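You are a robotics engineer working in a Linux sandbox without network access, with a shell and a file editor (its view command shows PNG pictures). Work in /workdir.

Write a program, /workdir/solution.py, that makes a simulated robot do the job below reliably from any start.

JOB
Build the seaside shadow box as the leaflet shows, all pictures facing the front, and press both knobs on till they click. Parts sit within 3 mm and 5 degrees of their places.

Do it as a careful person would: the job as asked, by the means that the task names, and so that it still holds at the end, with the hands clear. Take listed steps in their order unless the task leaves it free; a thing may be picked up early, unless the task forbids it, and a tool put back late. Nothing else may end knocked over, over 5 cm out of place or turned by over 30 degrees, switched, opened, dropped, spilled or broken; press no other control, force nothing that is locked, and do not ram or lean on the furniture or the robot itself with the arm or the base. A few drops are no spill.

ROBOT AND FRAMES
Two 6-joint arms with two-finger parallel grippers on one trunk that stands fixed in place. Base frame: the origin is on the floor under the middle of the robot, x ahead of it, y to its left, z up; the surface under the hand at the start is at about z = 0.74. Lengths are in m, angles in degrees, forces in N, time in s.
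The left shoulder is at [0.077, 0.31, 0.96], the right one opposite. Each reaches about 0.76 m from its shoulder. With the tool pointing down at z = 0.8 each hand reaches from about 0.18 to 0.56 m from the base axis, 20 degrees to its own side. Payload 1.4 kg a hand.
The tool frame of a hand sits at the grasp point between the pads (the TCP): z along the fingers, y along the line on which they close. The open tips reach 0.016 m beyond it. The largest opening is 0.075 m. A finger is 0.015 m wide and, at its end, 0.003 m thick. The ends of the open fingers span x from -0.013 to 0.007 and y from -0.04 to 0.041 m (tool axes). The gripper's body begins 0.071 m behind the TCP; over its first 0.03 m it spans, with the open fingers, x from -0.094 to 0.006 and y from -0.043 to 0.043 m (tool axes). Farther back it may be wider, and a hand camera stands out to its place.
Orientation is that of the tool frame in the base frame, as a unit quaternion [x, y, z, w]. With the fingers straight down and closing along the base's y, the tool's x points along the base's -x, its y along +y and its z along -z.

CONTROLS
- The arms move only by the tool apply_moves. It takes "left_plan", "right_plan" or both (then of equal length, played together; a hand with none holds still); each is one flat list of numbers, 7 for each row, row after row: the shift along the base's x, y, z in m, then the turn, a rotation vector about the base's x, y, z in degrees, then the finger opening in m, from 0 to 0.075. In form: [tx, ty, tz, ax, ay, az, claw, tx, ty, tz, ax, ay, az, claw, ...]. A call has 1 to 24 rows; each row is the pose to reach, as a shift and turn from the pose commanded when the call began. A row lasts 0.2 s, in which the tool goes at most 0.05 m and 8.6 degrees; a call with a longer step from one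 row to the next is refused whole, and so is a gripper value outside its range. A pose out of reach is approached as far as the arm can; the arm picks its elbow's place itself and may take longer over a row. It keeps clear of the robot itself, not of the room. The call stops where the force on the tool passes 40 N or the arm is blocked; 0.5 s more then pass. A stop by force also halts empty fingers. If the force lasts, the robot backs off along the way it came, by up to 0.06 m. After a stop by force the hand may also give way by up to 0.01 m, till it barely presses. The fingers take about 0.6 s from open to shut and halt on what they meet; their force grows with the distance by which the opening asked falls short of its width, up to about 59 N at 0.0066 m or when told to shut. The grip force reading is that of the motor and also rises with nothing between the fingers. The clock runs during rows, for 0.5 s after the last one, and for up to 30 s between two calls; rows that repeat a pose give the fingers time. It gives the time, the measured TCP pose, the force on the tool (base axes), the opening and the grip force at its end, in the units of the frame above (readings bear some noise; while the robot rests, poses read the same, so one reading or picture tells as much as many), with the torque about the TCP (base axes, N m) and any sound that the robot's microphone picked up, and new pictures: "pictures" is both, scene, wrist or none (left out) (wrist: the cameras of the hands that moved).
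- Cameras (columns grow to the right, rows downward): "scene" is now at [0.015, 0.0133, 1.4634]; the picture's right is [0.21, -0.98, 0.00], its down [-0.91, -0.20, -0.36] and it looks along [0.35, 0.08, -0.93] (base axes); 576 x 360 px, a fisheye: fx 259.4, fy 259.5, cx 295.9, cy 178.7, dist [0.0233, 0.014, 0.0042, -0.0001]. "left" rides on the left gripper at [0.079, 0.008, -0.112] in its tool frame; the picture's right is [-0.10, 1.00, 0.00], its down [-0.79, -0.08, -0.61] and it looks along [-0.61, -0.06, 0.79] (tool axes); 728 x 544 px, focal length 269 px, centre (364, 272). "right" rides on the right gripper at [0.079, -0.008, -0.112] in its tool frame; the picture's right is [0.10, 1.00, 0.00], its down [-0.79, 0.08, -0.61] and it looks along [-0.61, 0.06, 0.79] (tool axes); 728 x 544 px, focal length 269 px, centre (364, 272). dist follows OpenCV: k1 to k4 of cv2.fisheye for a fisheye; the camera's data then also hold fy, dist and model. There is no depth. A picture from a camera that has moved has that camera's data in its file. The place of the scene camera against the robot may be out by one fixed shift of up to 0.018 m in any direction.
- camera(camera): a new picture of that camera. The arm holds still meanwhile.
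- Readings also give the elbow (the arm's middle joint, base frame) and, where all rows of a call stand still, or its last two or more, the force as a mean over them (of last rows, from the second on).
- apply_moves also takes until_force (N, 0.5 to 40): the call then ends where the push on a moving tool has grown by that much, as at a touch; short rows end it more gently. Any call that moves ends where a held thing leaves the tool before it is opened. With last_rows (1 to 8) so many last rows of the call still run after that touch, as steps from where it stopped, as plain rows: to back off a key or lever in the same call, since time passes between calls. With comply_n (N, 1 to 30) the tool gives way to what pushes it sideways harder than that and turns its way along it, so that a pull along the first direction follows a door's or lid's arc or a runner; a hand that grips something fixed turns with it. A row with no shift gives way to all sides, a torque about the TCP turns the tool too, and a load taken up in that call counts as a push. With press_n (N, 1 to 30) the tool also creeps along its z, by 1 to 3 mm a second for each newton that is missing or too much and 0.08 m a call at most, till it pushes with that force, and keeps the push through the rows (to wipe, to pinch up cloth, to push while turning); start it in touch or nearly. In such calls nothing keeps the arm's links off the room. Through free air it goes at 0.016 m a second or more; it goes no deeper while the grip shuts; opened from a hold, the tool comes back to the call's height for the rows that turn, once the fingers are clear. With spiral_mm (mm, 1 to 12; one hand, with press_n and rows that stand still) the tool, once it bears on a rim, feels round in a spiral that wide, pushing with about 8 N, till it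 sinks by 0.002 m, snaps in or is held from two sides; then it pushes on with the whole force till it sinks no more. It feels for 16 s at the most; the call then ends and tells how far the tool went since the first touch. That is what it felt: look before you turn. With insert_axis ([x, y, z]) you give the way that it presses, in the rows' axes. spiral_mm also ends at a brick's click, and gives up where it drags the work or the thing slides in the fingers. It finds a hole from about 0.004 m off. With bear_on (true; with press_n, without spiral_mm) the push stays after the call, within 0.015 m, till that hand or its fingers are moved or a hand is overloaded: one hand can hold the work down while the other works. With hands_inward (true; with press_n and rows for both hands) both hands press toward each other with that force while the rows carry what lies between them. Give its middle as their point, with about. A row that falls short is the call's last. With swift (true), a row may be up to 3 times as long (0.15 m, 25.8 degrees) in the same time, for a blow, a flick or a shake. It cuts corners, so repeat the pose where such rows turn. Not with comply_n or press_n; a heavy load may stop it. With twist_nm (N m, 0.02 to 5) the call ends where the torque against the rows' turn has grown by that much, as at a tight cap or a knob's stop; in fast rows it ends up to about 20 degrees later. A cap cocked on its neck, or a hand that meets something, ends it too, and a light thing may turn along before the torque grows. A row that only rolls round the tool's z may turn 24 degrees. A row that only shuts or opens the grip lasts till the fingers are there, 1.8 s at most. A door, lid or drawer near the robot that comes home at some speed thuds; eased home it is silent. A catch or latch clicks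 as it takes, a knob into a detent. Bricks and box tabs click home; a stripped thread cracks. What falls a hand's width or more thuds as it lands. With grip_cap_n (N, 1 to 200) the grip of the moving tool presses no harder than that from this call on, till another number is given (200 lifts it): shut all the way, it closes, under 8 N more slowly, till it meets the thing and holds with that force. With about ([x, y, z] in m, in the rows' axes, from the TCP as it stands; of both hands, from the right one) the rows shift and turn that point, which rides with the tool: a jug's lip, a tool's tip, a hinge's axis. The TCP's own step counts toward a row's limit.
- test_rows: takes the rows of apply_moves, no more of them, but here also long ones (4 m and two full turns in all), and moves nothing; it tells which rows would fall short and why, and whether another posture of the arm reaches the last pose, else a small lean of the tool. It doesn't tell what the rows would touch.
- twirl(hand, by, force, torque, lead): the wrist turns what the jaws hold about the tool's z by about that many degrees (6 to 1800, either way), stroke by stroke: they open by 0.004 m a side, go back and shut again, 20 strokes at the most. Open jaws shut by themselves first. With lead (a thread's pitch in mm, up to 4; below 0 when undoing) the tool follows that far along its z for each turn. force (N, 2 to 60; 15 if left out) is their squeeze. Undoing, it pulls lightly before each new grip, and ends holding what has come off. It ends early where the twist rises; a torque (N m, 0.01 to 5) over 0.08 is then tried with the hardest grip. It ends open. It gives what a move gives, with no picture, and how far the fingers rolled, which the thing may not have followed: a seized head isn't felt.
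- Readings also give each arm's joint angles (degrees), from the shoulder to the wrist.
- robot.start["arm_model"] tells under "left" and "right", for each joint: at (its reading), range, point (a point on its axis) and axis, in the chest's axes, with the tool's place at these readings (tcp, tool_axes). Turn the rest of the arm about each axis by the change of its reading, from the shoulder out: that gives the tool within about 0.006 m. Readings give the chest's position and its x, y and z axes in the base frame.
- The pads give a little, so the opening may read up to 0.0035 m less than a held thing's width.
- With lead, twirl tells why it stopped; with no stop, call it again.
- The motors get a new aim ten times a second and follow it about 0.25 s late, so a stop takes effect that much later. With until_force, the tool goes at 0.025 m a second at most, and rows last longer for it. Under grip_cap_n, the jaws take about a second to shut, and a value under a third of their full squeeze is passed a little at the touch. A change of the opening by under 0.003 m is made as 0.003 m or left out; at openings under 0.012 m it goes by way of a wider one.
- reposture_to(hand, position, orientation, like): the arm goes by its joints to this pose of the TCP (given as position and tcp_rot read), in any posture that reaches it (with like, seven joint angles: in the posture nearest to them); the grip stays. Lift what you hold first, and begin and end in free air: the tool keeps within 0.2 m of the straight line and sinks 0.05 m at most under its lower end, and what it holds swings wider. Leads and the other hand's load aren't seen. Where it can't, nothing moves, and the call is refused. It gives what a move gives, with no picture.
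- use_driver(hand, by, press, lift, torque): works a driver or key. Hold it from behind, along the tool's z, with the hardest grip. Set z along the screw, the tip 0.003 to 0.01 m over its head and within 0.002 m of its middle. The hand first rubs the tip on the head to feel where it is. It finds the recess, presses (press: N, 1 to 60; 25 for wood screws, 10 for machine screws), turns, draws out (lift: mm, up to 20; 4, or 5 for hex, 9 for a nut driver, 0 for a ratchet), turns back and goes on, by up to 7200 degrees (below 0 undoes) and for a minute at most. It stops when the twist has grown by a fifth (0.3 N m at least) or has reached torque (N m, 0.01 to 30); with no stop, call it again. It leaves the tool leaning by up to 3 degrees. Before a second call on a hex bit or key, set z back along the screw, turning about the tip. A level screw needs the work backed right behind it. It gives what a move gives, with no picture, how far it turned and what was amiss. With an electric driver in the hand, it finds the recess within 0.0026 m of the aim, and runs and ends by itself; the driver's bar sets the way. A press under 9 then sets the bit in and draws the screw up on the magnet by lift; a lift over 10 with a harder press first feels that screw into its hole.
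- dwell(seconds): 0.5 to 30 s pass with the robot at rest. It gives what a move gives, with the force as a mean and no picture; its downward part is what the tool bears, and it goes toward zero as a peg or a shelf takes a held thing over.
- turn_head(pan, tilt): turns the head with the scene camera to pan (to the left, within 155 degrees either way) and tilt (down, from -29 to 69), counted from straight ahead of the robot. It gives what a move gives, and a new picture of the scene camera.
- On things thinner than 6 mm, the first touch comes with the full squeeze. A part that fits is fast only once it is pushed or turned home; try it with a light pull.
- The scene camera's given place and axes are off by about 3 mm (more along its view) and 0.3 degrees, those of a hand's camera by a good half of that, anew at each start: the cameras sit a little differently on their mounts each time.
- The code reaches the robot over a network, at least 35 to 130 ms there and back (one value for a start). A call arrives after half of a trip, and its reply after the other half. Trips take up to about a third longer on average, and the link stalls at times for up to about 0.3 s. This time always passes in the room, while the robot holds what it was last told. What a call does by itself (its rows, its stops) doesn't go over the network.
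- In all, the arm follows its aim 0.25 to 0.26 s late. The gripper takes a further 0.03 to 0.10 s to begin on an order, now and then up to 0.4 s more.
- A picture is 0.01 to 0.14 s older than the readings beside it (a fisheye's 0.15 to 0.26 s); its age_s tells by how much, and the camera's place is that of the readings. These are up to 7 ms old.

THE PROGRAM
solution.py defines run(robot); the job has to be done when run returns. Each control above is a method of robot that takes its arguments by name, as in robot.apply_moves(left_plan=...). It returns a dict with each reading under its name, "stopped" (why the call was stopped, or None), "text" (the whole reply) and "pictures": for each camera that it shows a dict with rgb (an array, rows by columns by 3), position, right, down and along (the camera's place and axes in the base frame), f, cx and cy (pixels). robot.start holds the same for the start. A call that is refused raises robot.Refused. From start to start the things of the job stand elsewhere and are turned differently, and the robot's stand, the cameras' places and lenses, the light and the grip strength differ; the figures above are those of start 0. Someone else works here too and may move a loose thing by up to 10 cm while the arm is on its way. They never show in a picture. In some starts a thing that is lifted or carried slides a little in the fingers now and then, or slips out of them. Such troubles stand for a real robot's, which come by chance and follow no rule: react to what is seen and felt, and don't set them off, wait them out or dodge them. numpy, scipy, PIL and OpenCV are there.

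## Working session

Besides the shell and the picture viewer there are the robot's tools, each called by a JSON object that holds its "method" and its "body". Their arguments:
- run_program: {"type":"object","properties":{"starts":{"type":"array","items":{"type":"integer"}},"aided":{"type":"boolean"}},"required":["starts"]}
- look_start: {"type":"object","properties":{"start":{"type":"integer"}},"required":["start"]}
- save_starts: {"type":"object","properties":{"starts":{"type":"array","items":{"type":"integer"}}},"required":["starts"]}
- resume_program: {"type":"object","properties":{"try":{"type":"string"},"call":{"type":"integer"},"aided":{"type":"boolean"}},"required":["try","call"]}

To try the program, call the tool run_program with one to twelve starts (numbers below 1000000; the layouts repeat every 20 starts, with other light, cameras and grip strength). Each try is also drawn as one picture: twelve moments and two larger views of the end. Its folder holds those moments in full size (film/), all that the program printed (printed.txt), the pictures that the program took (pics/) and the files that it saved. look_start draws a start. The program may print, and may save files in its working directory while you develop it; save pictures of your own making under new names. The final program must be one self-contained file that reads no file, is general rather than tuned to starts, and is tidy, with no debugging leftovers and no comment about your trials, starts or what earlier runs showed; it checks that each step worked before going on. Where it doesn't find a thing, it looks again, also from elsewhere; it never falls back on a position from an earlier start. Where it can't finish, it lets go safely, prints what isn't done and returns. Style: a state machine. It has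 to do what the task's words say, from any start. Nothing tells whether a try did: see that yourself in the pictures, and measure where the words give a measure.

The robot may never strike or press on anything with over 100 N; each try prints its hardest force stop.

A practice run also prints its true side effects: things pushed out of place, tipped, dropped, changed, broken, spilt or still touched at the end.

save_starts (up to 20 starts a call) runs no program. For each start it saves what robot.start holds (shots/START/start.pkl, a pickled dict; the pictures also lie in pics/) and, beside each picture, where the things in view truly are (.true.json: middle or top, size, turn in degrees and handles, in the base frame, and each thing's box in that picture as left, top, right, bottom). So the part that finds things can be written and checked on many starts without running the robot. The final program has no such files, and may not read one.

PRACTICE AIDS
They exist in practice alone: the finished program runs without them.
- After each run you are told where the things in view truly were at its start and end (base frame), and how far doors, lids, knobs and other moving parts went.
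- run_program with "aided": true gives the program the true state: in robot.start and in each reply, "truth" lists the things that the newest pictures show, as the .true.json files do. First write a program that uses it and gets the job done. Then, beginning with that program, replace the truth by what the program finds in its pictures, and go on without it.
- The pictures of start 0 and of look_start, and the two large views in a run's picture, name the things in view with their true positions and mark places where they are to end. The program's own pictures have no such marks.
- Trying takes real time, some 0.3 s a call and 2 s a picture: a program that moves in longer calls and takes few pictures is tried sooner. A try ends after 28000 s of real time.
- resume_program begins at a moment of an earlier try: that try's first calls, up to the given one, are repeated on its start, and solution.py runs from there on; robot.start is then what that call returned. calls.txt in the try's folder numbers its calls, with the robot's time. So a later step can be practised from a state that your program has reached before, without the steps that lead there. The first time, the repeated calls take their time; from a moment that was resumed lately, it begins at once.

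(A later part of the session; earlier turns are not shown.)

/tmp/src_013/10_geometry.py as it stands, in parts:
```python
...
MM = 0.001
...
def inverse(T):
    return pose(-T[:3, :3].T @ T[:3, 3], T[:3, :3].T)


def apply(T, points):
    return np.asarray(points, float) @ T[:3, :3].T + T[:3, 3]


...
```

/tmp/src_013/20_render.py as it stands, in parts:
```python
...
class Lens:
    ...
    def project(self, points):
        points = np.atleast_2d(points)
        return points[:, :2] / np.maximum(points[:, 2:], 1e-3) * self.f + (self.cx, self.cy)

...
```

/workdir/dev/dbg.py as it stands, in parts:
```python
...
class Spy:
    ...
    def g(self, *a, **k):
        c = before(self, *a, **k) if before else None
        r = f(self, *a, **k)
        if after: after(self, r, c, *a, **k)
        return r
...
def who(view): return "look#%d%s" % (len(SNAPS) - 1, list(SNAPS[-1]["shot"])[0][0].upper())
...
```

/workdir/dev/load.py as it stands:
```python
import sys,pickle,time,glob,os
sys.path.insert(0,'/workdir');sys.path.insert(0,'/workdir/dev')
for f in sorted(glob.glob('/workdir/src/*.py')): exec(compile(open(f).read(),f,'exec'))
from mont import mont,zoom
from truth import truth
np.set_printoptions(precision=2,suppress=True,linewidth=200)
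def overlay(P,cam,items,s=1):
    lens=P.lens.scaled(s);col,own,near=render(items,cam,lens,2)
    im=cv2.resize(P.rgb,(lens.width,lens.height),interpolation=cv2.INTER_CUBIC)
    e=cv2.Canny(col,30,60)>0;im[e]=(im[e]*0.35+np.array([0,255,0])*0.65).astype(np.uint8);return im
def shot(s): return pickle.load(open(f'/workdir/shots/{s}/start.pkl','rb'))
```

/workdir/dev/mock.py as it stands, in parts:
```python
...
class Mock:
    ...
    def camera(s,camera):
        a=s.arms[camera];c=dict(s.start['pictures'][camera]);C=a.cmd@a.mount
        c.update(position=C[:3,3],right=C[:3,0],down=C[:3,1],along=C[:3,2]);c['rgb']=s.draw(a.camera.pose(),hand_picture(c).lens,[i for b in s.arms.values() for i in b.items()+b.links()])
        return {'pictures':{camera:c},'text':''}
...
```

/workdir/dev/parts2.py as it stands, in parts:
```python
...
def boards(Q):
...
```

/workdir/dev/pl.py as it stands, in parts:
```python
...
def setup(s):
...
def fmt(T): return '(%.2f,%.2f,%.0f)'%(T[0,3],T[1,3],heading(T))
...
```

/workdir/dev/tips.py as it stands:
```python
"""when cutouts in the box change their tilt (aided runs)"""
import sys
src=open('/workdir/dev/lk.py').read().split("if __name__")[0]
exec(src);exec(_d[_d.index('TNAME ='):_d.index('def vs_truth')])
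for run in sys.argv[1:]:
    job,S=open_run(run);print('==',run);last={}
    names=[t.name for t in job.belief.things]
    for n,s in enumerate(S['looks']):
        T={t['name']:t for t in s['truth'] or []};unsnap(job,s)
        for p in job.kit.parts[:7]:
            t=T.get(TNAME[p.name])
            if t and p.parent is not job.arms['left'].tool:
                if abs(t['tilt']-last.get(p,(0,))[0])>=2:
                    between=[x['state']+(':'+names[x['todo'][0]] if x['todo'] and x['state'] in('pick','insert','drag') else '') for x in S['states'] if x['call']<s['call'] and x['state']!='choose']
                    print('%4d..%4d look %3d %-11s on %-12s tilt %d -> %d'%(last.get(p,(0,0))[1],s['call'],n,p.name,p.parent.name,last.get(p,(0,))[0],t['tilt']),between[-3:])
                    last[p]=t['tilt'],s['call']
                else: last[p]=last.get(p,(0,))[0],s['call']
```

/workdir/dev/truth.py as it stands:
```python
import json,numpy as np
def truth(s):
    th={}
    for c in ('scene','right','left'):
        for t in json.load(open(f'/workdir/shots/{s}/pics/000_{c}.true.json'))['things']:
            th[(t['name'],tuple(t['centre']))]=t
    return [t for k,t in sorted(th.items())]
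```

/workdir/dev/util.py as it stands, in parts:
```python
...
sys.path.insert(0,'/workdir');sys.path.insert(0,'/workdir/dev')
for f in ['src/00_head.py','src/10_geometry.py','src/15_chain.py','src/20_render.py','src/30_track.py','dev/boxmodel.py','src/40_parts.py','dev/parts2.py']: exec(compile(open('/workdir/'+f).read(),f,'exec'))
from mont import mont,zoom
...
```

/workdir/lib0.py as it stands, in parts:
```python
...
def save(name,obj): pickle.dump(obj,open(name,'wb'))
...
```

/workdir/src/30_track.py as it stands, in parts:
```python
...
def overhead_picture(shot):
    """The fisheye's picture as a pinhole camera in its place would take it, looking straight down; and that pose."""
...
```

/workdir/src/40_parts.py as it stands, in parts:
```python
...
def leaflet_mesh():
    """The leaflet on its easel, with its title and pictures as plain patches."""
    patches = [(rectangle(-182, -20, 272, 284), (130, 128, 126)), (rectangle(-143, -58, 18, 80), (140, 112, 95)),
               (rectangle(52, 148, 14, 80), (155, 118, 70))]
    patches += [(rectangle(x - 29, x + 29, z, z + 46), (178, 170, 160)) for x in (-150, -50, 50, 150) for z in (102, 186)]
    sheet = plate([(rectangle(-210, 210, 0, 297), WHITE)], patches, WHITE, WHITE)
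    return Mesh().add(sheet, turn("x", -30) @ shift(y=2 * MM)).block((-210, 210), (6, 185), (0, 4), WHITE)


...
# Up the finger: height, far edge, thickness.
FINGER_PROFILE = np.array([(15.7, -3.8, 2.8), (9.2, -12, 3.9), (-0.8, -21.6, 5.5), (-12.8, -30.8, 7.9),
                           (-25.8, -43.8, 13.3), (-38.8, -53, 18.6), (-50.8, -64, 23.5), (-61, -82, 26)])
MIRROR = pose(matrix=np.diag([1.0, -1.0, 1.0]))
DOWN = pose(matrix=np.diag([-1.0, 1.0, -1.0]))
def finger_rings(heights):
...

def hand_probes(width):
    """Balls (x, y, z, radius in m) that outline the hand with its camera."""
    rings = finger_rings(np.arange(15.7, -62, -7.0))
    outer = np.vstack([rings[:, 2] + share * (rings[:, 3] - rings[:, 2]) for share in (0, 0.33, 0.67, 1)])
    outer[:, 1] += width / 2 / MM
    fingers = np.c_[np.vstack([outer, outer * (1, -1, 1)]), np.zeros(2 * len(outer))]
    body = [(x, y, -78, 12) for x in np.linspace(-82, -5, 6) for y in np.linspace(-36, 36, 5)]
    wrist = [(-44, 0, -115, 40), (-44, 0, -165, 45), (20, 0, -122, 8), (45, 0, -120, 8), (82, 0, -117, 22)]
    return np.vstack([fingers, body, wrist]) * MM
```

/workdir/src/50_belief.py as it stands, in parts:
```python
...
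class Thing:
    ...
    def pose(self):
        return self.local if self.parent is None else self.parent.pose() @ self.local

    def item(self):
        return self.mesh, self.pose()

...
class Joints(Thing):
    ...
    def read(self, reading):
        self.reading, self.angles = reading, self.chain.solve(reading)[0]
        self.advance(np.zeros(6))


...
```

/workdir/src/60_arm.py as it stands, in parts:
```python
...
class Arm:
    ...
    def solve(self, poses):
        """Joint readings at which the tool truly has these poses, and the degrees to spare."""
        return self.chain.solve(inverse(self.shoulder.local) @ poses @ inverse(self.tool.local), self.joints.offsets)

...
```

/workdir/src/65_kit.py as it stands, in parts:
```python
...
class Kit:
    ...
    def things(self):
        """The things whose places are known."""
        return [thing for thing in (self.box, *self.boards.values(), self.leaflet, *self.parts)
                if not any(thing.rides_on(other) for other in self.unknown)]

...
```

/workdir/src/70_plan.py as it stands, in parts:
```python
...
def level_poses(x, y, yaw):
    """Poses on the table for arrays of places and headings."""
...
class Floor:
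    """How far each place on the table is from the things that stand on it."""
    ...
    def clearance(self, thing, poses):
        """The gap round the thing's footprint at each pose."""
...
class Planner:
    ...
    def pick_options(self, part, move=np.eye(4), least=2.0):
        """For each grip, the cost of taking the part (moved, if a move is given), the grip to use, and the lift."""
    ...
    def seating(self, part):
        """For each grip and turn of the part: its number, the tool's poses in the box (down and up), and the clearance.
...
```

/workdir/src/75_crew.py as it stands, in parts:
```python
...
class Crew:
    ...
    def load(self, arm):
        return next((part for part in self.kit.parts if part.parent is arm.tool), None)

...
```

```bash
cd /workdir && cat dev/pl.py && python3 dev/tips.py 018_start1 018_start2 018_start4 018_start6 | head -70
```

```text
exec(open('/workdir/dev/load.py').read())
class R: pass
def setup(s):
    rb=R();rb.start=shot(s);belief=Belief();arms={k:Arm(rb,belief,k) for k in('left','right')};kit=Kit(belief)
    T={}
    for t in truth(s):T.setdefault(t['name'],[]).append(t)
    def lp(t,z=0.74): return shift(t['centre'][0],t['centre'][1],z)@turn('z',t['yaw'])
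    kit.box.local=lp(T['shadow box frame'][0])
    kit.boards['left'].local=lp(T['big wheel cutout'][0])@at(-15,-10);kit.boards['right'].local=lp(T['sky panel'][0])@at(30,-115)
    kit.lid.local=lp(T['top frame'][0],T['top frame'][0]['centre'][2]-0.014)
    for k,t in zip(kit.knobs,T['corner knob']):k.local=lp(t,0.747)
    b=kit.box.local;mid=(kit.boards['left'].local+kit.boards['right'].local)/2
    kit.leaflet.local=shift(max(mid[0,3]+0.18,b[0,3]+0.11),mid[1,3],0.74)@turn('z',-90)
    kit.unknown=[]
    pl=Planner(kit,arms);pl.homes={b:b.pose() for b in kit.boards.values()}
    for a,sg in zip(arms.values(),(1,-1)):
        g=shift(0.186,0.48*sg,0.99)@turn('z',55*sg)@DOWN;a.joints.read(g)
    return kit,arms,pl
def fmt(T): return '(%.2f,%.2f,%.0f)'%(T[0,3],T[1,3],heading(T))
def drag(pl,thing,goal):
    for k in range(4):
        tr=pl.track(thing,goal);h=pl.haul(thing,tr)
        if not h: print(' NOHAUL',end='');return
        print(' [%s %s t%.0f n%d room%.0f]'%(thing.name[:3],h[0].side[0],h[2]*1000,h[3],pl.floor(thing).clearance(thing,tr).min()*1000),end='')
        thing.local=tr[h[3]-1]
        if h[3]==len(tr):break
    print('->'+fmt(thing.local),end='')
if __name__=='__main__':
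  LOOK=len(sys.argv)>2
  for s in map(int,sys.argv[1].split(',')):
    t0=time.time();kit,arms,pl=setup(s);print('==',s,fmt(kit.box.local),end=' ')
    for i,part in enumerate(kit.parts):
        for it in range(4):
            o=pl.pick_options(part)
            if np.isinf(min(x[0] for x in o)):
                pass
                g=pl.board_goal(part.board,kit.parts[i:]);print(' pull%.0f'%(gap(g,part.board.local)[0]*1000),end='')
                for p in (kit.lid,*kit.knobs):
                    if part.side=='right':kit.belief.attach(p,part.board)
                drag(pl,part.board,g);continue
            g=pl.grip_for(part,o)
            if g:break
            goal=pl.box_goal(kit.parts[i:],[x[0] for x in o])
            if goal is None: print(' NOGOAL',part.name,end='');break
            drag(pl,kit.box,goal)
        if isinstance(g,tuple):
            G=g[0];c=pl.seat_option(part,inverse(G))
            print(' %s(%.0f,%.0f,h%.0f,c%.0f)'%(part.name[:3],apply(G,PINCH)[0]*1000,np.degrees(np.arcsin(G[2,0])),c[2]*1000,c[0]),end='')
            if part.thickness<0.005 and LOOK:
                a=arms[part.side];o=[x for x in arms.values() if x is not a][0];keep=a.joints.reading;part.parent,part.local=a.tool,inverse(G);a.width,a.opening=0.003,0
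                seated=kit.box.pose()@c[1]@G;hv=max([z for z in np.arange(c[2],0.1325-c[1][2,3],0.005) if a.solve(shift(z=z)@seated)[1]>4],default=c[2])
                a.joints.read(shift(z=hv)@seated);t1=time.time();L=pl.lookouts(o,a,part,seated)
                if L:
                    moved=gap(L[0],o.pose())[0]>1e-4;o.joints.read(L[0]);v=o.camera.pose()[:3,3]-apply(part.pose(),(0,0,part.height/2));d=np.linalg.norm(v)
                    print('{%s f%.2f d%.2f n%d}'%('M' if moved else '',-v@part.pose()[:3,1]/d,d,len(L)),end='')
                else: print('{NOLOOK}',end='')
                a.joints.read(keep);a.width=a.opening=0.022
        else: print(' FAIL',part.name,end='')
        part.parent,part.local=kit.box,part.seat
    print(' %.0fs'%(time.time()-t0))
== 018_start1
 178.. 181 look  49 beach huts  on box          tilt 0 -> 4 ['insert:wave', 'release', 'inspect']
 367.. 376 look 102 beach huts  on box          tilt 4 -> 0 ['release', 'inspect', 'drag:right side panel']
 367.. 376 look 102 boat        on box          tilt 0 -> 5 ['release', 'inspect', 'drag:right side panel']
 367.. 376 look 102 pier        on box          tilt 0 -> 5 ['release', 'inspect', 'drag:right side panel']
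 367.. 376 look 102 lighthouse  on box          tilt 0 -> 5 ['release', 'inspect', 'drag:right side panel']
 367.. 376 look 102 big wheel   on box          tilt 0 -> 5 ['release', 'inspect', 'drag:right side panel']
== 018_start2
 239.. 271 look  77 big wheel   on box          tilt 0 -> 4 ['insert:big wheel', 'release', 'inspect']
== 018_start4
 565.. 576 look 151 surf        on box          tilt 0 -> 5 ['release', 'inspect', 'drag:sky']
 565.. 576 look 151 beach huts  on box          tilt 0 -> 2 ['release', 'inspect', 'drag:sky']
 565.. 576 look 151 boat        on box          tilt 0 -> 5 ['release', 'inspect', 'drag:sky']
 565.. 576 look 151 wave        on box          tilt 0 -> 5 ['release', 'inspect', 'drag:sky']
 565.. 576 look 151 pier        on box          tilt 0 -> 5 ['release', 'inspect', 'drag:sky']
 565.. 576 look 151 lighthouse  on box          tilt 0 -> 5 ['release', 'inspect', 'drag:sky']
 565.. 576 look 151 big wheel   on box          tilt 0 -> 5 ['release', 'inspect', 'drag:sky']
 608.. 622 look 164 surf        on box          tilt 5 -> 0 ['carry', 'carry', 'insert:sky']
 608.. 622 look 164 beach huts  on box          tilt 2 -> 0 ['carry', 'carry', 'insert:sky']
 682.. 689 look 183 boat        on box          tilt 5 -> 1 ['survey', 'pick:pane', 'insert:pane']
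 682.. 689 look 183 wave        on box          tilt 5 -> 0 ['survey', 'pick:pane', 'insert:pane']
 682.. 689 look 183 pier        on box          tilt 5 -> 0 ['survey', 'pick:pane', 'insert:pane']
 682.. 689 look 183 lighthouse  on box          tilt 5 -> 0 ['survey', 'pick:pane', 'insert:pane']
== 018_start6
 166.. 189 look  59 pier        on box          tilt 0 -> 3 ['insert:pier', 'release', 'inspect']
 195.. 220 look  69 lighthouse  on box          tilt 0 -> 3 ['insert:lighthouse', 'release', 'inspect']
 226.. 267 look  87 big wheel   on box          tilt 0 -> 3 ['insert:big wheel', 'release', 'inspect']
 310.. 313 look  96 pier        on box          tilt 3 -> 5 ['pick:left side panel', 'carry', 'insert:left side panel']
 314.. 330 look  98 lighthouse  on box          tilt 3 -> 5 ['pick:left side panel', 'carry', 'insert:left side panel']
 314.. 330 look  98 big wheel   on box          tilt 3 -> 5 ['pick:left side panel', 'carry', 'insert:left side panel']
```

```bash
cd /workdir && python3 - <<'EOF'
s=open('src/40_parts.py').read()
a=s.index('FINGER_PROFILE = ');b=s.index('MIRROR = ')
s=s[:a]+'''FINGER_PROFILE = np.array([(15.7, -3.8, 2.8), (9.2, -12, 3.9), (-0.8, -21.6, 5.5), (-12.8, -31.5, 7.9),
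                           (-25.8, -44.5, 13.3), (-34, -55, 16.6), (-41, -67, 19.5), (-46.5, -80, 21.7),
                           (-50.5, -94, 23.4), (-61, -94, 26)])
'''+s[b:]
a=s.index('def hand_probes')
s=s[:a]+'''def finger_probes():
    """Points on a finger's outer face, and closely along its far edge, which overhangs what is pinched."""
    rings = finger_rings(np.arange(15.7, -62, -7.0))
    edge = finger_rings(np.interp(np.linspace(0, 8, 21), range(10), FINGER_PROFILE[:, 0]))
    return np.vstack([rings[:, 2] + share * (rings[:, 3] - rings[:, 2]) for share in (0, 0.33, 0.67)]
                     + [edge[:, 0], edge[:, 3], (edge[:, 0] + edge[:, 3])[10:] / 2])


FINGER_PROBES = finger_probes()


def hand_probes(width):
    """Balls (x, y, z, radius in m) that outline the hand with its camera."""
    outer = FINGER_PROBES + (0, width / 2 / MM, 0)
    fingers = np.c_[np.vstack([outer, outer * (1, -1, 1)]), np.zeros(2 * len(outer))]
    body = [(x, y, -74, 12) for x in np.linspace(-82, -5, 6) for y in np.linspace(-36, 36, 5)]
    wrist = [(-44, 0, -115, 40), (-44, 0, -165, 45), (20, 0, -122, 8), (45, 0, -120, 8), (82, 0, -117, 22)]
    return np.vstack([fingers, body, wrist]) * MM
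'''
open('src/40_parts.py','w').write(s)
EOF
(python3 dev/pl.py 0,1,2,3,4,5,6,7,8,9 > /tmp/p0.txt 2>&1 &) ; python3 dev/pl.py 10,11,12,13,14,15,16,17,18,19 > /tmp/p1.txt 2>&1; sleep 10; cat /tmp/p0.txt /tmp/p1.txt
```

```text
== 0 (0.36,-0.12,119)  sur(0,-30,h93,c3) [box r t16 n37 room32]->(0.36,-0.06,45) bea(0,0,h30,c2) boa(0,0,h30,c3) wav(0,-15,h37,c4) pie(0,0,h30,c3) lig(0,0,h30,c2) big(0,0,h51,c2) lef(0,-30,h126,c1) rig(0,-15,h126,c2) sky(0,-15,h126,c3) pan(0,-15,h126,c1) top(0,0,h30,c2) fro(0,0,h24,c4) bac(0,0,h24,c5) 3s
== 1 (0.53,-0.14,-23)  [box r t16 n37 room28]->(0.44,-0.06,0) sur(0,-30,h93,c4) bea(0,-15,h30,c3) boa(0,-30,h30,c2) wav(-11,-15,h44,c7) pie(0,-15,h30,c3) lig(0,-30,h30,c1) big(0,-15,h51,c2) pull30 [cut l t11 n37 room28]->(0.46,0.17,-92) lef(0,-30,h126,c1) [box r t16 n22 room24] [box r t16 n37 room24]->(0.42,-0.10,90) rig(0,-30,h126,c2) sky(0,-45,h126,c4) pan(0,-30,h126,c2) top(0,0,h30,c2) fro(0,0,h24,c4) bac(0,0,h24,c4) 4s
== 2 (0.38,-0.08,-69)  sur(0,-15,h93,c3) bea(0,0,h30,c3) boa(0,-30,h30,c2) wav(-11,-15,h44,c7) pie(0,-15,h37,c3) lig(0,-30,h30,c1) big(0,-30,h51,c1) lef(0,-15,h126,c2) [box r t16 n37 room24]->(0.32,-0.10,-165) rig(0,-15,h126,c2) sky(0,0,h126,c4) pan(0,0,h126,c3) top(0,0,h30,c1) fro(0,0,h24,c4) bac(0,0,h24,c4) 3s
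== 3 (0.44,-0.12,-64)  sur(0,-30,h93,c4) bea(0,-15,h30,c4) boa(0,-30,h30,c6) [box r t16 n37 room20]->(0.36,-0.08,15) wav(0,0,h44,c7) pie(0,0,h37,c3) lig(0,-15,h30,c2) big(0,-15,h51,c2) lef(0,-15,h126,c2) rig(0,-30,h126,c2) sky(0,-15,h126,c3) pan(0,-15,h126,c1) top(0,0,h30,c1) fro(0,0,h24,c4) bac(0,0,h24,c5) 3s
== 4 (0.46,0.09,-83)  sur(0,-15,h93,c3) bea(0,0,h30,c2) boa(0,-15,h30,c2) wav(-11,-15,h44,c7) pie(0,0,h37,c3) lig(0,-15,h30,c2) big(0,-15,h51,c2) lef(0,-15,h126,c2) rig(0,-30,h126,c2) [box l t16 n37 room25]->(0.36,0.08,-90) sky(0,-30,h126,c5) pan(0,-15,h126,c2) top(0,-15,h30,c1) fro(0,15,h24,c7) bac(0,0,h24,c4) 3s
== 5 (0.42,-0.07,174)  sur(0,-30,h93,c3) [box r t16 n37 room32]->(0.36,-0.04,-135) bea(0,0,h30,c2) boa(0,0,h30,c3) wav(0,-15,h37,c4) pie(0,0,h37,c3) lig(0,0,h30,c2) big(0,0,h51,c3) lef(0,-15,h126,c2) rig(0,-15,h126,c2) sky(0,-15,h126,c3) pan(0,-15,h126,c1) top(0,0,h30,c2) fro(0,0,h24,c5) bac(0,0,h24,c4) 3s
== 6 (0.51,-0.17,33)  [box r t16 n37 room28]->(0.42,-0.12,-90) sur(0,-30,h93,c4) bea(0,-15,h30,c3) boa(0,-30,h30,c3) [box r t16 n37 room26]->(0.44,-0.10,-180) wav(-11,-30,h44,c5) [box r t16 n35 room28] [box r t16 n37 room36]->(0.44,-0.10,0) pie(0,-15,h37,c4) lig(0,-30,h30,c3) big(0,-30,h51,c1) pull20 [cut l t11 n37 room28]->(0.46,0.14,-88) lef(0,-30,h126,c1) [box r t16 n37 room28]->(0.42,-0.14,90) rig(0,-30,h126,c2) pull20 [pan r t8 n37 room48]->(0.45,-0.44,-88) sky(0,15,h126,c4) pan(0,-30,h126,c2) top(0,0,h30,c1) fro(0,0,h24,c4) bac(0,0,h24,c4) 5s
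== 7 (0.39,-0.06,139)  sur(18,-15,h93,c3) [box r t16 n37 room20]->(0.32,-0.04,45) bea(0,0,h30,c2) boa(0,0,h30,c3) wav(0,-15,h37,c4) pie(0,0,h37,c3) lig(0,0,h30,c2) big(0,0,h51,c1) lef(0,-15,h126,c2) rig(0,-15,h126,c2) sky(0,-15,h126,c3) pan(0,-15,h126,c1) top(-12,0,h30,c1) fro(0,0,h24,c4) bac(0,0,h24,c4) 3s
== 8 (0.47,0.07,-93)  sur(0,-15,h93,c3) bea(0,0,h30,c2) boa(0,-15,h30,c2) wav(0,0,h65,c8) pie(0,0,h30,c3) lig(0,-30,h30,c1) big(0,0,h51,c3) lef(0,-15,h126,c2) rig(0,-30,h126,c1) [box l t16 n37 room20]->(0.36,0.04,-90) sky(0,-30,h126,c4) pan(0,-15,h126,c1) top(0,-15,h30,c1) fro(0,0,h24,c6) bac(0,0,h24,c4) 3s
== 9 (0.46,-0.01,-132)  sur(0,-30,h93,c4) bea(0,0,h30,c2) boa(0,0,h30,c2) wav(0,-15,h37,c5) [box r t16 n37 room32]->(0.38,-0.02,-105) pie(0,0,h37,c3) lig(0,-15,h30,c2) big(0,-15,h51,c2) lef(0,-15,h126,c2) rig(0,-30,h126,c1) sky(0,-15,h126,c4) pan(0,-15,h126,c1) top(0,0,h30,c2) fro(0,0,h24,c5) bac(0,0,h24,c4) 3s
== 10 (0.47,-0.10,57)  [box r t16 n37 room20]->(0.42,-0.02,0) sur(0,-15,h93,c4) bea(0,-15,h30,c2) boa(0,-15,h30,c3) wav(-11,-15,h44,c7) pie(0,0,h30,c3) lig(0,-15,h30,c2) big(0,-15,h51,c1) lef(0,-30,h126,c1) rig(15,-45,h126,c3) sky(0,-45,h126,c4) pan(0,-15,h126,c1) top(-12,-15,h30,c1) fro(0,0,h24,c4) [box r t14 n37 room20]->(0.44,-0.16,0) bac(0,0,h24,c6) 4s
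== 11 (0.48,-0.04,-143)  sur(0,-30,h93,c4) [box r t16 n37 room32]->(0.40,-0.04,60) bea(0,0,h30,c3) boa(0,-15,h30,c3) wav(0,-15,h65,c4) pie(0,0,h37,c4) lig(0,0,h30,c2) big(0,0,h51,c2) lef(0,-30,h126,c1) rig(0,-15,h126,c2) sky(0,-15,h126,c3) pan(0,-15,h126,c2) top(0,0,h30,c2) fro(0,0,h24,c4) bac(0,0,h24,c5) 3s
== 12 (0.50,-0.00,-161)  sur(0,-30,h93,c3) [box r t16 n37 room12]->(0.38,-0.02,-120) bea(0,0,h30,c2) boa(0,0,h30,c3) wav(0,0,h65,c6) pie(0,0,h37,c3) lig(0,0,h30,c2) big(0,0,h51,c2) lef(0,-15,h126,c2) rig(0,-30,h126,c1) sky(0,-15,h126,c4) pan(0,-15,h126,c1) top(0,0,h30,c2) fro(0,0,h24,c5) bac(0,0,h24,c4) 3s
== 13 (0.45,0.07,-158)  sur(0,-30,h93,c3) bea(0,-15,h30,c2) boa(0,0,h30,c2) wav(0,-15,h51,c4) pie(0,-15,h37,c3) lig(0,0,h30,c2) big(0,-15,h51,c2) lef(0,-30,h126,c2) rig(0,-15,h126,c2) sky(0,-30,h126,c4) pan(0,-45,h126,c1) top(0,-30,h30,c1) [box l t14 n31 room24] [box l t14 n37 room28]->(0.34,0.04,-90) fro(0,0,h24,c5) bac(0,0,h24,c4) 4s
== 14 (0.46,-0.13,50)  [box r t16 n37 room24]->(0.38,-0.06,60) sur(0,-30,h93,c5) bea(0,0,h30,c3) boa(0,-15,h30,c3) wav(0,-15,h65,c4) pie(0,0,h37,c4) lig(0,0,h30,c2) big(0,0,h51,c2) lef(0,-30,h126,c1) rig(0,-15,h126,c2) sky(0,-15,h126,c3) pan(0,-15,h126,c1) top(0,0,h30,c2) fro(0,0,h24,c4) bac(0,0,h24,c4) 3s
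== 15 (0.51,-0.03,-19)  sur(0,-30,h93,c4) bea(0,-15,h30,c3) boa(0,-30,h30,c4) [box r t16 n37 room20]->(0.40,0.00,90) wav(0,-15,h37,c4) pie(0,-15,h30,c3) lig(0,0,h30,c1) big(0,0,h51,c2) lef(0,-30,h126,c2) rig(0,-15,h126,c2) pull50 [pan r t8 n37 room32]->(0.44,-0.33,-90) sky(0,-15,h126,c4) pan(0,-30,h126,c1) top(0,0,h30,c4) fro(0,0,h24,c4) bac(0,0,h24,c5) 3s
== 16 (0.49,-0.03,-92)  sur(-18,-15,h93,c5) bea(0,-15,h30,c3) boa(0,-30,h30,c3) [box r t16 n37 room24]->(0.38,-0.02,-120) wav(0,0,h65,c6) pie(0,0,h37,c3) lig(0,0,h30,c2) big(0,0,h51,c2) lef(0,-15,h126,c2) rig(0,-30,h126,c1) sky(0,-15,h126,c4) pan(0,-15,h126,c1) top(0,0,h30,c2) fro(0,0,h24,c5) bac(0,0,h24,c4) 3s
== 17 (0.46,-0.07,-120)  sur(18,-30,h93,c5) bea(0,-15,h30,c7) boa(0,-30,h30,c6) [box r t16 n34 room25] [box r t16 n37 room32]->(0.38,-0.06,75) wav(0,-15,h58,c4) pie(0,-15,h37,c3) lig(0,0,h30,c1) big(0,0,h51,c2) lef(0,-30,h126,c3) rig(0,-15,h126,c2) sky(0,-15,h126,c3) pan(0,-15,h126,c2) top(0,0,h30,c2) fro(0,0,h24,c4) bac(0,0,h24,c4) 3s
== 18 (0.37,-0.02,-5)  sur(0,-15,h93,c3) bea(0,0,h30,c2) boa(0,-15,h30,c2) wav(-11,-15,h51,c7) pie(0,0,h37,c3) lig(0,-15,h30,c2) big(0,-15,h51,c1) lef(0,-15,h126,c2) rig(0,-45,h126,c2) sky(0,-15,h126,c5) pan(0,-15,h126,c1) top(0,0,h30,c2) fro(0,0,h24,c4) bac(0,-15,h24,c8) 3s
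== 19 (0.58,0.06,-89)  [box l t16 n37 room30]->(0.44,0.04,-120) sur(0,-15,h93,c3) bea(0,0,h30,c2) boa(0,0,h30,c2) wav(0,-15,h65,c4) pie(0,0,h37,c3) lig(0,0,h30,c2) big(0,0,h51,c3) pull30 [cut l t11 n37 room40]->(0.47,0.33,-90) lef(0,-15,h126,c2) rig(0,-30,h126,c1) [box l t16 n37 room26]->(0.48,0.02,150) sky(-15,15,h126,c5) [box l t16 n37 room24]->(0.40,0.04,-90) pan(0,-15,h126,c2) top(0,-15,h30,c1) fro(0,0,h24,c6) bac(0,0,h24,c5) 4s
```

```bash
cd /workdir && cat > dev/one.py <<'EOF'
import sys
exec(open('/workdir/dev/pl.py').read().split("if __name__")[0])
for s in map(int,sys.argv[1].split(',')):
    kit,arms,pl=setup(s);box=kit.box
    grid=np.meshgrid(np.arange(0.24,0.58,0.01),np.arange(-0.3,0.31,0.02),np.arange(-180,180,7.5))
    boxes=level_poses(*(v.ravel() for v in grid))
    front=np.mean([apply(h,(0,-0.14,0))[0] for h in pl.homes.values()])-0.02
    print('==',s,'front %.3f'%front,'boards y',[round(b.pose()[1,3],2) for b in kit.boards.values()],end=' ')
    P={}
    for part in kit.parts:
        picks=[o[0] for o in pl.pick_options(part)]
        if np.isinf(min(picks)): picks=[3*a for _,a in part.grips];print('pull:'+part.name[:6],end=' ')
        P[part]=picks
    print()
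    for extra in (0,0.025):
        fl=Floor([t.item() for t in kit.things() if t is not box],front-extra)
        ok=(fl.clearance(box,boxes)>0.012)&(Floor([kit.leaflet.item()],0).clearance(box,boxes)>0.035);B=boxes[ok]
        best=np.full(len(B),np.inf);who=np.zeros(len(B),int)
        for i,part in enumerate(kit.parts):
            sp=np.full(len(B),-99.)
            for number,tools,cl in sorted(pl.seating(part),key=lambda o:P[part][o[0]]+0.012/o[2])[:24]:
                if np.isfinite(P[part][number]): sp=np.maximum(sp,arms[part.side].solve(B[:,None]@tools)[1].min(1))
            who[sp<best]=i;best=np.minimum(best,sp)
        k=best.argmax();print('    extra',extra,'best spare %.1f'%best[k],fmt(B[k]),kit.parts[who[k]].name,'n>6:',(best>6).sum(),'n>10:',(best>10).sum())
EOF
(python3 dev/one.py 0,1,2,3,4,5,6,7,8,9 > /tmp/p0.txt 2>&1 &) ; python3 dev/one.py 10,11,12,13,14,15,16,17,18,19 > /tmp/p1.txt 2>&1; sleep 20; cat /tmp/p0.txt /tmp/p1.txt
```

```text
== 0 front 0.224 boards y [np.float64(0.24), np.float64(-0.4)] 
    extra 0 best spare 40.0 (0.32,-0.06,-105) sky n>6: 616 n>10: 483
    extra 0.025 best spare 40.6 (0.31,-0.06,-105) pane n>6: 911 n>10: 744
== 1 front 0.329 boards y [np.float64(0.17), np.float64(-0.44)] pull:left s pull:right  pull:sky 
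    extra 0 best spare 2.5 (0.42,-0.08,-98) lighthouse n>6: 0 n>10: 0
    extra 0.025 best spare 18.5 (0.39,-0.08,-98) lighthouse n>6: 10 n>10: 4
== 2 front 0.179 boards y [np.float64(0.19), np.float64(-0.42)] 
    extra 0 best spare 37.5 (0.31,-0.08,-7) back knob n>6: 457 n>10: 383
    extra 0.025 best spare 37.6 (0.27,-0.04,0) back knob n>6: 637 n>10: 536
== 3 front 0.218 boards y [np.float64(0.19), np.float64(-0.44)] 
    extra 0 best spare 27.9 (0.31,-0.10,-105) top frame n>6: 271 n>10: 212
    extra 0.025 best spare 29.4 (0.30,-0.12,-7) top frame n>6: 433 n>10: 349
== 4 front 0.266 boards y [np.float64(0.35), np.float64(-0.23)] 
    extra 0 best spare 18.3 (0.37,0.06,-75) front knob n>6: 49 n>10: 25
    extra 0.025 best spare 18.7 (0.35,0.08,-75) front knob n>6: 71 n>10: 36
== 5 front 0.227 boards y [np.float64(0.25), np.float64(-0.32)] 
    extra 0 best spare 35.6 (0.33,-0.08,0) back knob n>6: 571 n>10: 459
    extra 0.025 best spare 36.6 (0.32,-0.08,0) surf n>6: 813 n>10: 679
== 6 front 0.317 boards y [np.float64(0.15), np.float64(-0.44)] pull:left s pull:sky 
    extra 0 best spare 2.6 (0.42,-0.08,0) right side panel n>6: 0 n>10: 0
    extra 0.025 best spare 20.9 (0.39,-0.08,0) right side panel n>6: 5 n>10: 3
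== 7 front 0.172 boards y [np.float64(0.26), np.float64(-0.38)] 
    extra 0 best spare 29.8 (0.28,-0.10,-15) top frame n>6: 1269 n>10: 1123
    extra 0.025 best spare 30.3 (0.24,-0.10,-105) pane n>6: 1591 n>10: 1417
== 8 front 0.278 boards y [np.float64(0.33), np.float64(-0.25)] 
    extra 0 best spare 22.1 (0.35,0.02,90) sky n>6: 146 n>10: 92
    extra 0.025 best spare 23.7 (0.33,0.02,90) sky n>6: 220 n>10: 153
== 9 front 0.269 boards y [np.float64(0.34), np.float64(-0.32)] 
    extra 0 best spare 30.1 (0.37,-0.02,68) back knob n>6: 344 n>10: 240
    extra 0.025 best spare 32.5 (0.35,-0.02,68) back knob n>6: 650 n>10: 483
== 10 front 0.310 boards y [np.float64(0.2), np.float64(-0.43)] 
    extra 0 best spare 4.8 (0.41,-0.06,68) surf n>6: 0 n>10: 0
    extra 0.025 best spare 18.8 (0.39,-0.08,7) surf n>6: 11 n>10: 6
== 11 front 0.279 boards y [np.float64(0.25), np.float64(-0.35)] 
    extra 0 best spare 33.9 (0.37,-0.04,-105) big wheel n>6: 151 n>10: 111
    extra 0.025 best spare 36.8 (0.35,-0.04,-105) front knob n>6: 290 n>10: 214
== 12 front 0.271 boards y [np.float64(0.31), np.float64(-0.34)] 
    extra 0 best spare 30.0 (0.37,-0.02,68) back knob n>6: 333 n>10: 232
    extra 0.025 best spare 33.0 (0.35,-0.04,68) surf n>6: 625 n>10: 469
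== 13 front 0.255 boards y [np.float64(0.33), np.float64(-0.22)] 
    extra 0 best spare 20.8 (0.35,0.06,-75) front knob n>6: 65 n>10: 39
    extra 0.025 best spare 20.8 (0.35,0.06,-75) front knob n>6: 103 n>10: 60
== 14 front 0.267 boards y [np.float64(0.21), np.float64(-0.45)] 
    extra 0 best spare 30.1 (0.37,-0.08,0) back knob n>6: 137 n>10: 91
    extra 0.025 best spare 34.4 (0.34,-0.08,0) back knob n>6: 258 n>10: 192
== 15 front 0.325 boards y [np.float64(0.26), np.float64(-0.33)] pull:sky 
    extra 0 best spare 9.9 (0.41,-0.02,82) top frame n>6: 8 n>10: 0
    extra 0.025 best spare 14.2 (0.40,-0.04,75) top frame n>6: 41 n>10: 19
== 16 front 0.267 boards y [np.float64(0.27), np.float64(-0.36)] 
    extra 0 best spare 31.8 (0.36,-0.02,-105) right side panel n>6: 341 n>10: 268
    extra 0.025 best spare 33.0 (0.35,-0.04,68) surf n>6: 613 n>10: 491
== 17 front 0.265 boards y [np.float64(0.2), np.float64(-0.4)] 
    extra 0 best spare 35.8 (0.36,-0.04,-105) big wheel n>6: 122 n>10: 89
    extra 0.025 best spare 39.2 (0.33,-0.06,-105) sky n>6: 260 n>10: 203
== 18 front 0.224 boards y [np.float64(0.28), np.float64(-0.37)] 
    extra 0 best spare 34.5 (0.33,-0.02,68) back knob n>6: 946 n>10: 765
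    extra 0.025 best spare 36.2 (0.30,-0.02,68) left side panel n>6: 1551 n>10: 1306
== 19 front 0.319 boards y [np.float64(0.33), np.float64(-0.26)] pull:left s pull:right  
    extra 0 best spare 0.9 (0.40,0.04,-82) sky n>6: 0 n>10: 0
    extra 0.025 best spare 0.9 (0.40,0.04,-82) sky n>6: 0 n>10: 0
```

```bash
cd /workdir && python3 - <<'EOF'
exec(open('/workdir/dev/load.py').read())
from PIL import Image
ims=[]
for s in (1,6,10,19):
    st=shot(s);P,cam=overhead_picture(st['pictures']['scene']);im=P.rgb.copy()
    for x in np.arange(0.2,0.45,0.05):
        for y in (-0.5,-0.2,0,0.2,0.5):
            u,v=P.lens.project(apply(inverse(cam),[(x,y,0.74)]))[0];cv2.circle(im,(int(u),int(v)),1,(255,0,0),-1)
        cv2.putText(im,'%.2f'%x,(int(u)-35,int(v)),0,0.35,(255,255,0),1)
    ims.append(im)
Image.fromarray(np.vstack([np.hstack(ims[:2]),np.hstack(ims[2:])])).save('v/a.png')
EOF
```

```text
(no output)
```

View /workdir/v/a.png

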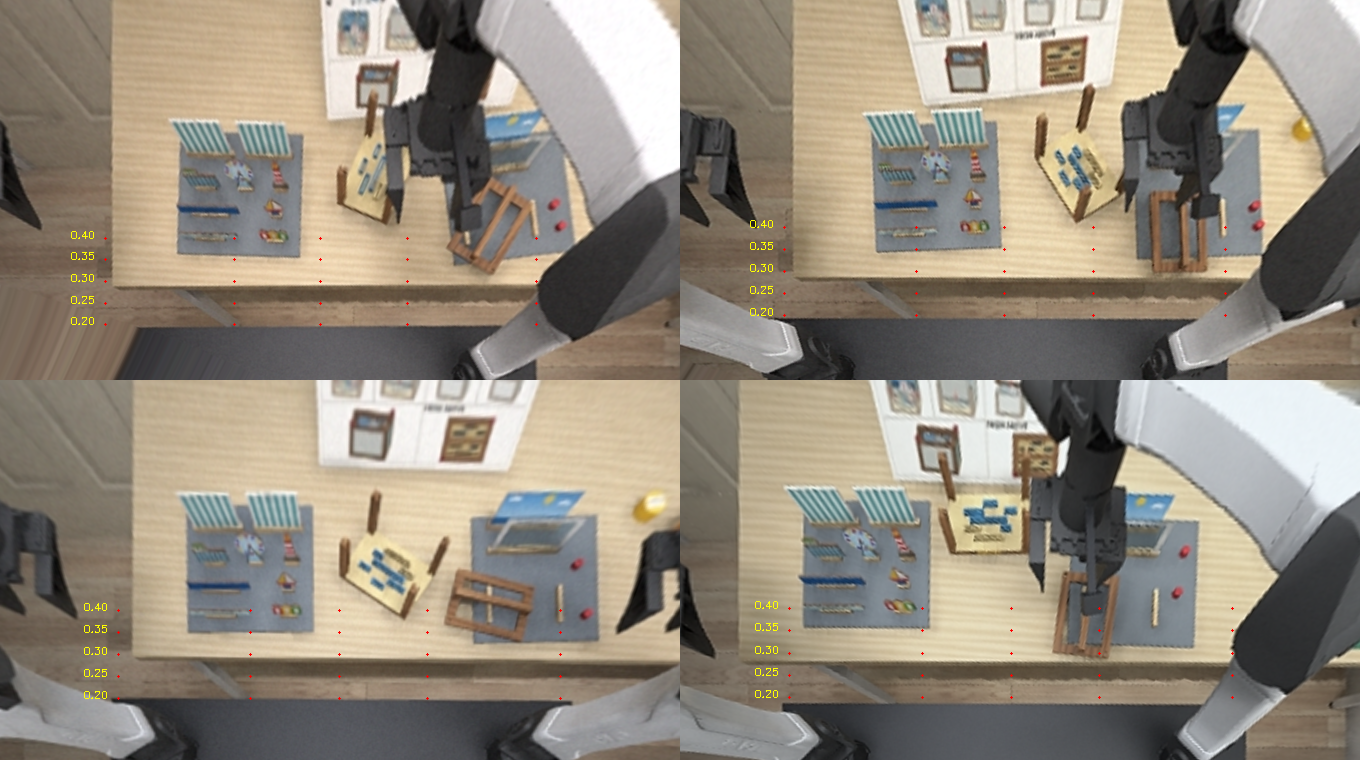

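```bash
cd /workdir && python3 - <<'EOF'
exec(open('/workdir/dev/pl.py').read().split("if __name__")[0])
for s in range(20):
    st=shot(s);P,cam=overhead_picture(st['pictures']['scene']);kit,arms,pl=setup(s)
    near=[apply(h,(0,-0.14,0))[0] for h in pl.homes.values()];ym=np.mean([h[1,3] for h in pl.homes.values()])
    out=[]
    for y in (ym+0.3,ym+0.1,ym,ym-0.1):
        xs=np.arange(np.mean(near)-0.005,0.1,-0.002);px=P.lens.project(apply(inverse(cam),[(x,y,0.74) for x in xs])).astype(int)
        ok=px[:,1]<380;g=P.rgb[px[ok,1],px[ok,0]].astype(float).sum(1);k=np.argmin(g[2:]/g[:-2]);out.append(xs[k+1])
    print(s,np.round(near,3),'edge',np.round(out,3),'margin %.3f'%(np.mean(near)-np.median(out)))
EOF
grep -n -A48 "STATE pick back knob" runs/018_start6/log.txt | cut -c1-210 | head -90
```

```text
0 [0.24 0.25] edge [0.18 0.18 0.18 0.18] margin 0.061
1 [0.35 0.34] edge [0.29 0.29 0.29 0.2 ] margin 0.061
2 [0.2 0.2] edge [0.19 0.17 0.17 0.17] margin 0.025
3 [0.26 0.22] edge [0.11 0.2  0.2  0.2 ] margin 0.039
4 [0.31 0.27] edge [0.24 0.24 0.24 0.24] margin 0.049
5 [0.24 0.25] edge [0.2 0.2 0.2 0.2] margin 0.047
6 [0.34 0.33] edge [0.29 0.29 0.28 0.28] margin 0.052
7 [0.2  0.18] edge [0.18 0.18 0.18 0.18] margin 0.011
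8 [0.29 0.3 ] edge [0.24 0.24 0.23 0.24] margin 0.059
9 [0.3  0.28] edge [0.25 0.24 0.24 0.24] margin 0.045
10 [0.34 0.32] edge [0.29 0.29 0.29 0.2 ] margin 0.039
11 [0.3 0.3] edge [0.25 0.25 0.25 0.25] margin 0.053
12 [0.31 0.28] edge [0.23 0.24 0.23 0.24] margin 0.056
13 [0.29 0.26] edge [0.23 0.23 0.23 0.23] margin 0.049
14 [0.29 0.28] edge [0.24 0.23 0.24 0.18] margin 0.052
15 [0.34 0.35] edge [0.19 0.29 0.29 0.29] margin 0.059
16 [0.3  0.28] edge [0.24 0.24 0.24 0.24] margin 0.051
17 [0.29 0.28] edge [0.24 0.24 0.24 0.24] margin 0.047
18 [0.24 0.24] edge [0.18 0.18 0.18 0.18] margin 0.059
19 [0.36 0.32] edge [0.19 0.28 0.28 0.19] margin 0.105
673: 542  931 STATE pick back knob x0 lean0 yaw-150
674- 544  935   reach right (0.440 -0.557 0.796) (0.0 1.7 -2.1)(0.7 0.2 -0.1) q (-31 53 70 54 88 -60) off (0.4 -0.0 -0.1 3.1 2.4 -0.6) w35.6
675- 545  936   look#147R panel board  500:0.90:0.81 d3.0 (3.1 -1.0 0.5)(-0.2 -0.7 -0.2) err(1 2 -0) y-0.1 t0/0 
676- 545  936     spot back knob 138:1.00 d1.0 (-0.2 0.8 -0.4)(0.0 -0.0 -0.0) err(1 1 -1) y-23.0 t0/0 => 
677- 545  936   settle 0 (-1.7 1.2 -0.8)(0.3 0.7 -0.3) -> (-1.7 1.2 -0.8)(0.3 0.7 -0.3)
678- 546  937   glide (0.5 0.2 0.2)(0.4 -0.0 0.2) w35.6 F(-1.2 1.1 1.1) T(0.03 0.03 -0.03)
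679- 547  937   look#148R panel board  500:0.93:0.83 d1.2 (0.2 -0.1 -0.2)(-0.2 -0.1 0.0) err(1 1 -0) y-0.2 t0/0 
680- 547  937     spot back knob 160:1.00 d0.9 (0.0 0.4 -0.3)(0.0 -0.0 -0.0) err(1 1 -1) y-23.0 t0/0 => 
681- 550  939   settle 3 (0.8 0.5 -2.4)(0.5 0.2 0.2) -> (-0.1 0.3 0.7)(0.6 0.3 -0.1)
682- 551  940   jaws 16.8 (0.9 1.7 0.2)(-0.2 0.2 -0.0) F(1.9 -0.8 0.7) T(0.03 -0.03 0.01)
683- 552  942   glide (-0.2 -1.2 1.8)(-0.1 0.1 0.0) w16.8 F(1.2 -0.5 -1.3) T(0.03 -0.04 0.03)
684- 552  942 STATE carry back knob 
685- 554  948   reach right (0.487 -0.024 0.896) (-1.5 -0.6 0.3)(0.1 0.3 0.1) q (37 50 53 74 88 -113) off (0.4 0.0 -0.1 3.2 2.1 -0.6) w16.8
686- 555  950   look#149R box  500:0.56:0.69 d2.8 (1.5 2.0 0.3)(0.3 -0.2 0.1) err(2 3 0) y0.2 t0/0 BAD:pier 156:0.32,lighthouse 48:0.19,big wheel 163:0.05,pane 230:0.17
687- 556  951   look#150R box  500:0.57:0.68 d0.3 (0.0 0.0 0.0)(-0.0 0.0 -0.0) err(2 3 0) y0.2 t0/0 BAD:pier 157:0.33,lighthouse 49:0.19,big wheel 167:0.06,pane 232:0.19
688- 556  951     spot back knob 81:0.68 d5.1 (0.9 0.5 -1.5)(0.5 -1.8 -0.1) err(2 2 -4) y-22.0 t2/0 => (0.4 3.3 25.5)(0.8 -2.0 -0.1)
689- 556  951 STATE insert back knob in hand (-1.7 -0.0 0.6)(0.3 -1.7 0.2) eyes 1
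690- 558  953   settle 2 (-2.0 -2.7 -1.8)(0.3 2.1 0.1) -> (-0.0 -0.8 2.2)(-0.0 0.3 0.1)
691- 559  954   glide (-1.1 -3.8 6.2)(-0.6 0.4 0.0) w16.8 F(3.1 1.3 -0.7) T(-0.01 -0.02 0.02)
692- 562  956   settle 3 (-1.2 -4.0 5.2)(-0.6 0.4 0.0) -> (-0.8 -2.7 4.1)(-0.2 0.4 -0.1)
693- 563  957   look#151R box  500:0.55:0.68 d1.1 (-0.7 0.0 -0.1)(0.0 0.1 0.0) err(2 3 0) y0.2 t0/0 BAD:pier 155:0.33,lighthouse 53:0.31,big wheel 102:0.29,pane 264:0.24
694- 563  957     spot back knob 81:0.66 d0.9 (-0.0 -0.1 0.0)(-0.4 0.1 -0.1) err(2 2 -4) y-21.9 t0/2 => (-2.0 2.4 11.3)(-0.1 -0.3 -0.1)
695- 569  962   settle 6 (0.5 -3.0 2.4)(0.3 0.2 0.1) -> (-0.7 -0.9 2.5)(0.3 0.0 -0.4)
696- 570  963    down (-0.4 2.0 4.9)(0.2 -0.1 0.1) F(0.7 0.4 1.6) T(0.04 0.05 0.04)
697- 571  964    down (-0.3 1.9 4.3)(0.2 -0.1 0.1) F(1.4 1.4 5.1) T(-0.01 0.08 0.04)
698- 572  966    push (3, 0.0) (0.3 2.6 3.7)(0.3 -0.1 0.1) F(-0.4 -0.5 5.2) T(0.01 0.03 0.04)
699- 573  971    push (5, 1.0) (-0.0 3.2 3.0)(0.7 0.1 0.1) F(-2.6 -2.5 5.6) T(-0.01 -0.02 0.00)
700- 574  976    push (8, 1.5) (0.6 3.1 2.4)(0.5 0.1 0.2) F(-1.2 -1.0 9.2) T(0.00 0.04 0.01)
701- 575  981    push (11, 1.5) (0.8 3.6 1.4)(0.7 0.1 0.2) F(-1.2 -1.1 11.3) T(-0.05 0.05 -0.02)
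702- 576  984    relax (-0.6 2.1 5.0)(0.1 0.3 0.3) F(2.3 1.3 2.6) T(-0.08 0.04 -0.03)
703- 576  984   lowered (0, 0) h5.0
704- 577  988   seek box True (0.408 -0.080 0.740) 1 err(1 3 -1) y0.1 t0/0
705- 577  988   look#152R box  500:0.54:0.66/500:0.53:0.66/500:0.55:0.64 d2.1 (-0.2 0.4 -0.6)(0.1 0.1 -0.1) err(1 3 0) y0.1 t0/0 BAD:panel board 461:0.31,pier 148:0.29,big wheel 86:0.13,pane 282:0.23
706- 577  988     spot back knob 82:0.56 d1.3 (-0.3 -0.2 0.2)(-0.5 0.4 -0.0) err(1 2 -4) y-21.6 t1/2 => (-1.5 2.2 6.0)(-0.5 0.8 0.3)
707- 578  992   glide (-1.7 -2.6 4.5)(-0.7 0.0 0.1) w16.8 F(0.3 0.1 -1.2) T(-0.01 -0.05 -0.03)
708- 581  994   settle 3 (-1.5 -5.5 3.3)(-0.7 -0.9 -0.2) -> (-1.9 -2.8 3.7)(-0.6 -0.1 0.0)
709- 582  996   look#153R box  500:0.52:0.64/500:0.55:0.66 d0.9 (1.1 -1.3 0.0)(-0.1 -0.1 -0.1) err(1 3 0) y0.1 t0/0 BAD:pier 153:0.33,lighthouse 52:0.40,big wheel 114:0.19,pane 278:0.25
710- 582  996     spot back knob 81:0.62 d0.9 (0.1 0.0 -0.0)(-0.4 -0.1 0.0) err(1 2 -4) y-21.9 t0/2 => (0.3 3.6 11.1)(0.2 0.0 0.0)
711- 588 1002   settle 6 (-2.1 -3.0 2.6)(-0.2 0.1 -0.0) -> (-1.3 -1.9 2.5)(0.1 -0.7 -0.4)
712- 589 1003    down (1.1 1.5 4.2)(-0.0 0.5 -0.3) F(-5.4 -5.8 -0.2) T(0.01 -0.03 0.05)
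713- 590 1004    down (0.6 0.5 -2.4)(0.2 -0.1 -0.1) F(-0.6 -0.5 1.7) T(-0.05 0.06 -0.03)
714- 591 1005    relax (0.9 0.8 -1.9)(0.3 -0.0 0.1) F(-0.5 0.2 0.8) T(0.00 0.03 0.02)
715- 591 1005   lowered (0, 0) h-1.9
716- 592 1006   look#154R box  500:0.59:0.70 d2.1 (-0.3 -0.3 0.0)(0.1 0.1 -0.1) err(1 3 0) y0.1 t0/0 BAD:pier 163:0.39,big wheel 93:0.19,pane 291:0.33
717- 592 1006     spot back knob 80:0.64 d1.3 (-0.1 -0.0 0.6)(0.3 -1.1 0.1) err(2 2 -3) y-21.6 t1/2 => (0.5 0.7 -1.0)(0.4 -1.2 0.3)
718- 592 1006 STATE press back knob 
719- 593 1010    push (8, 0) (2.4 1.5 -4.5)(0.5 -1.4 0.2) F(0.0 0.5 9.5) T(-0.03 0.04 -0.03)
720- 594 1013    push (13, 0) (2.5 1.8 -5.8)(0.8 -1.5 0.4) F(1.0 0.8 15.5) T(-0.01 0.02 -0.05)
721- 595 1016    push (18, 0) (2.4 2.5 -7.5)(0.9 -1.7 0.3) F(-2.2 -1.0 18.4) T(-0.02 -0.06 -0.03)
```

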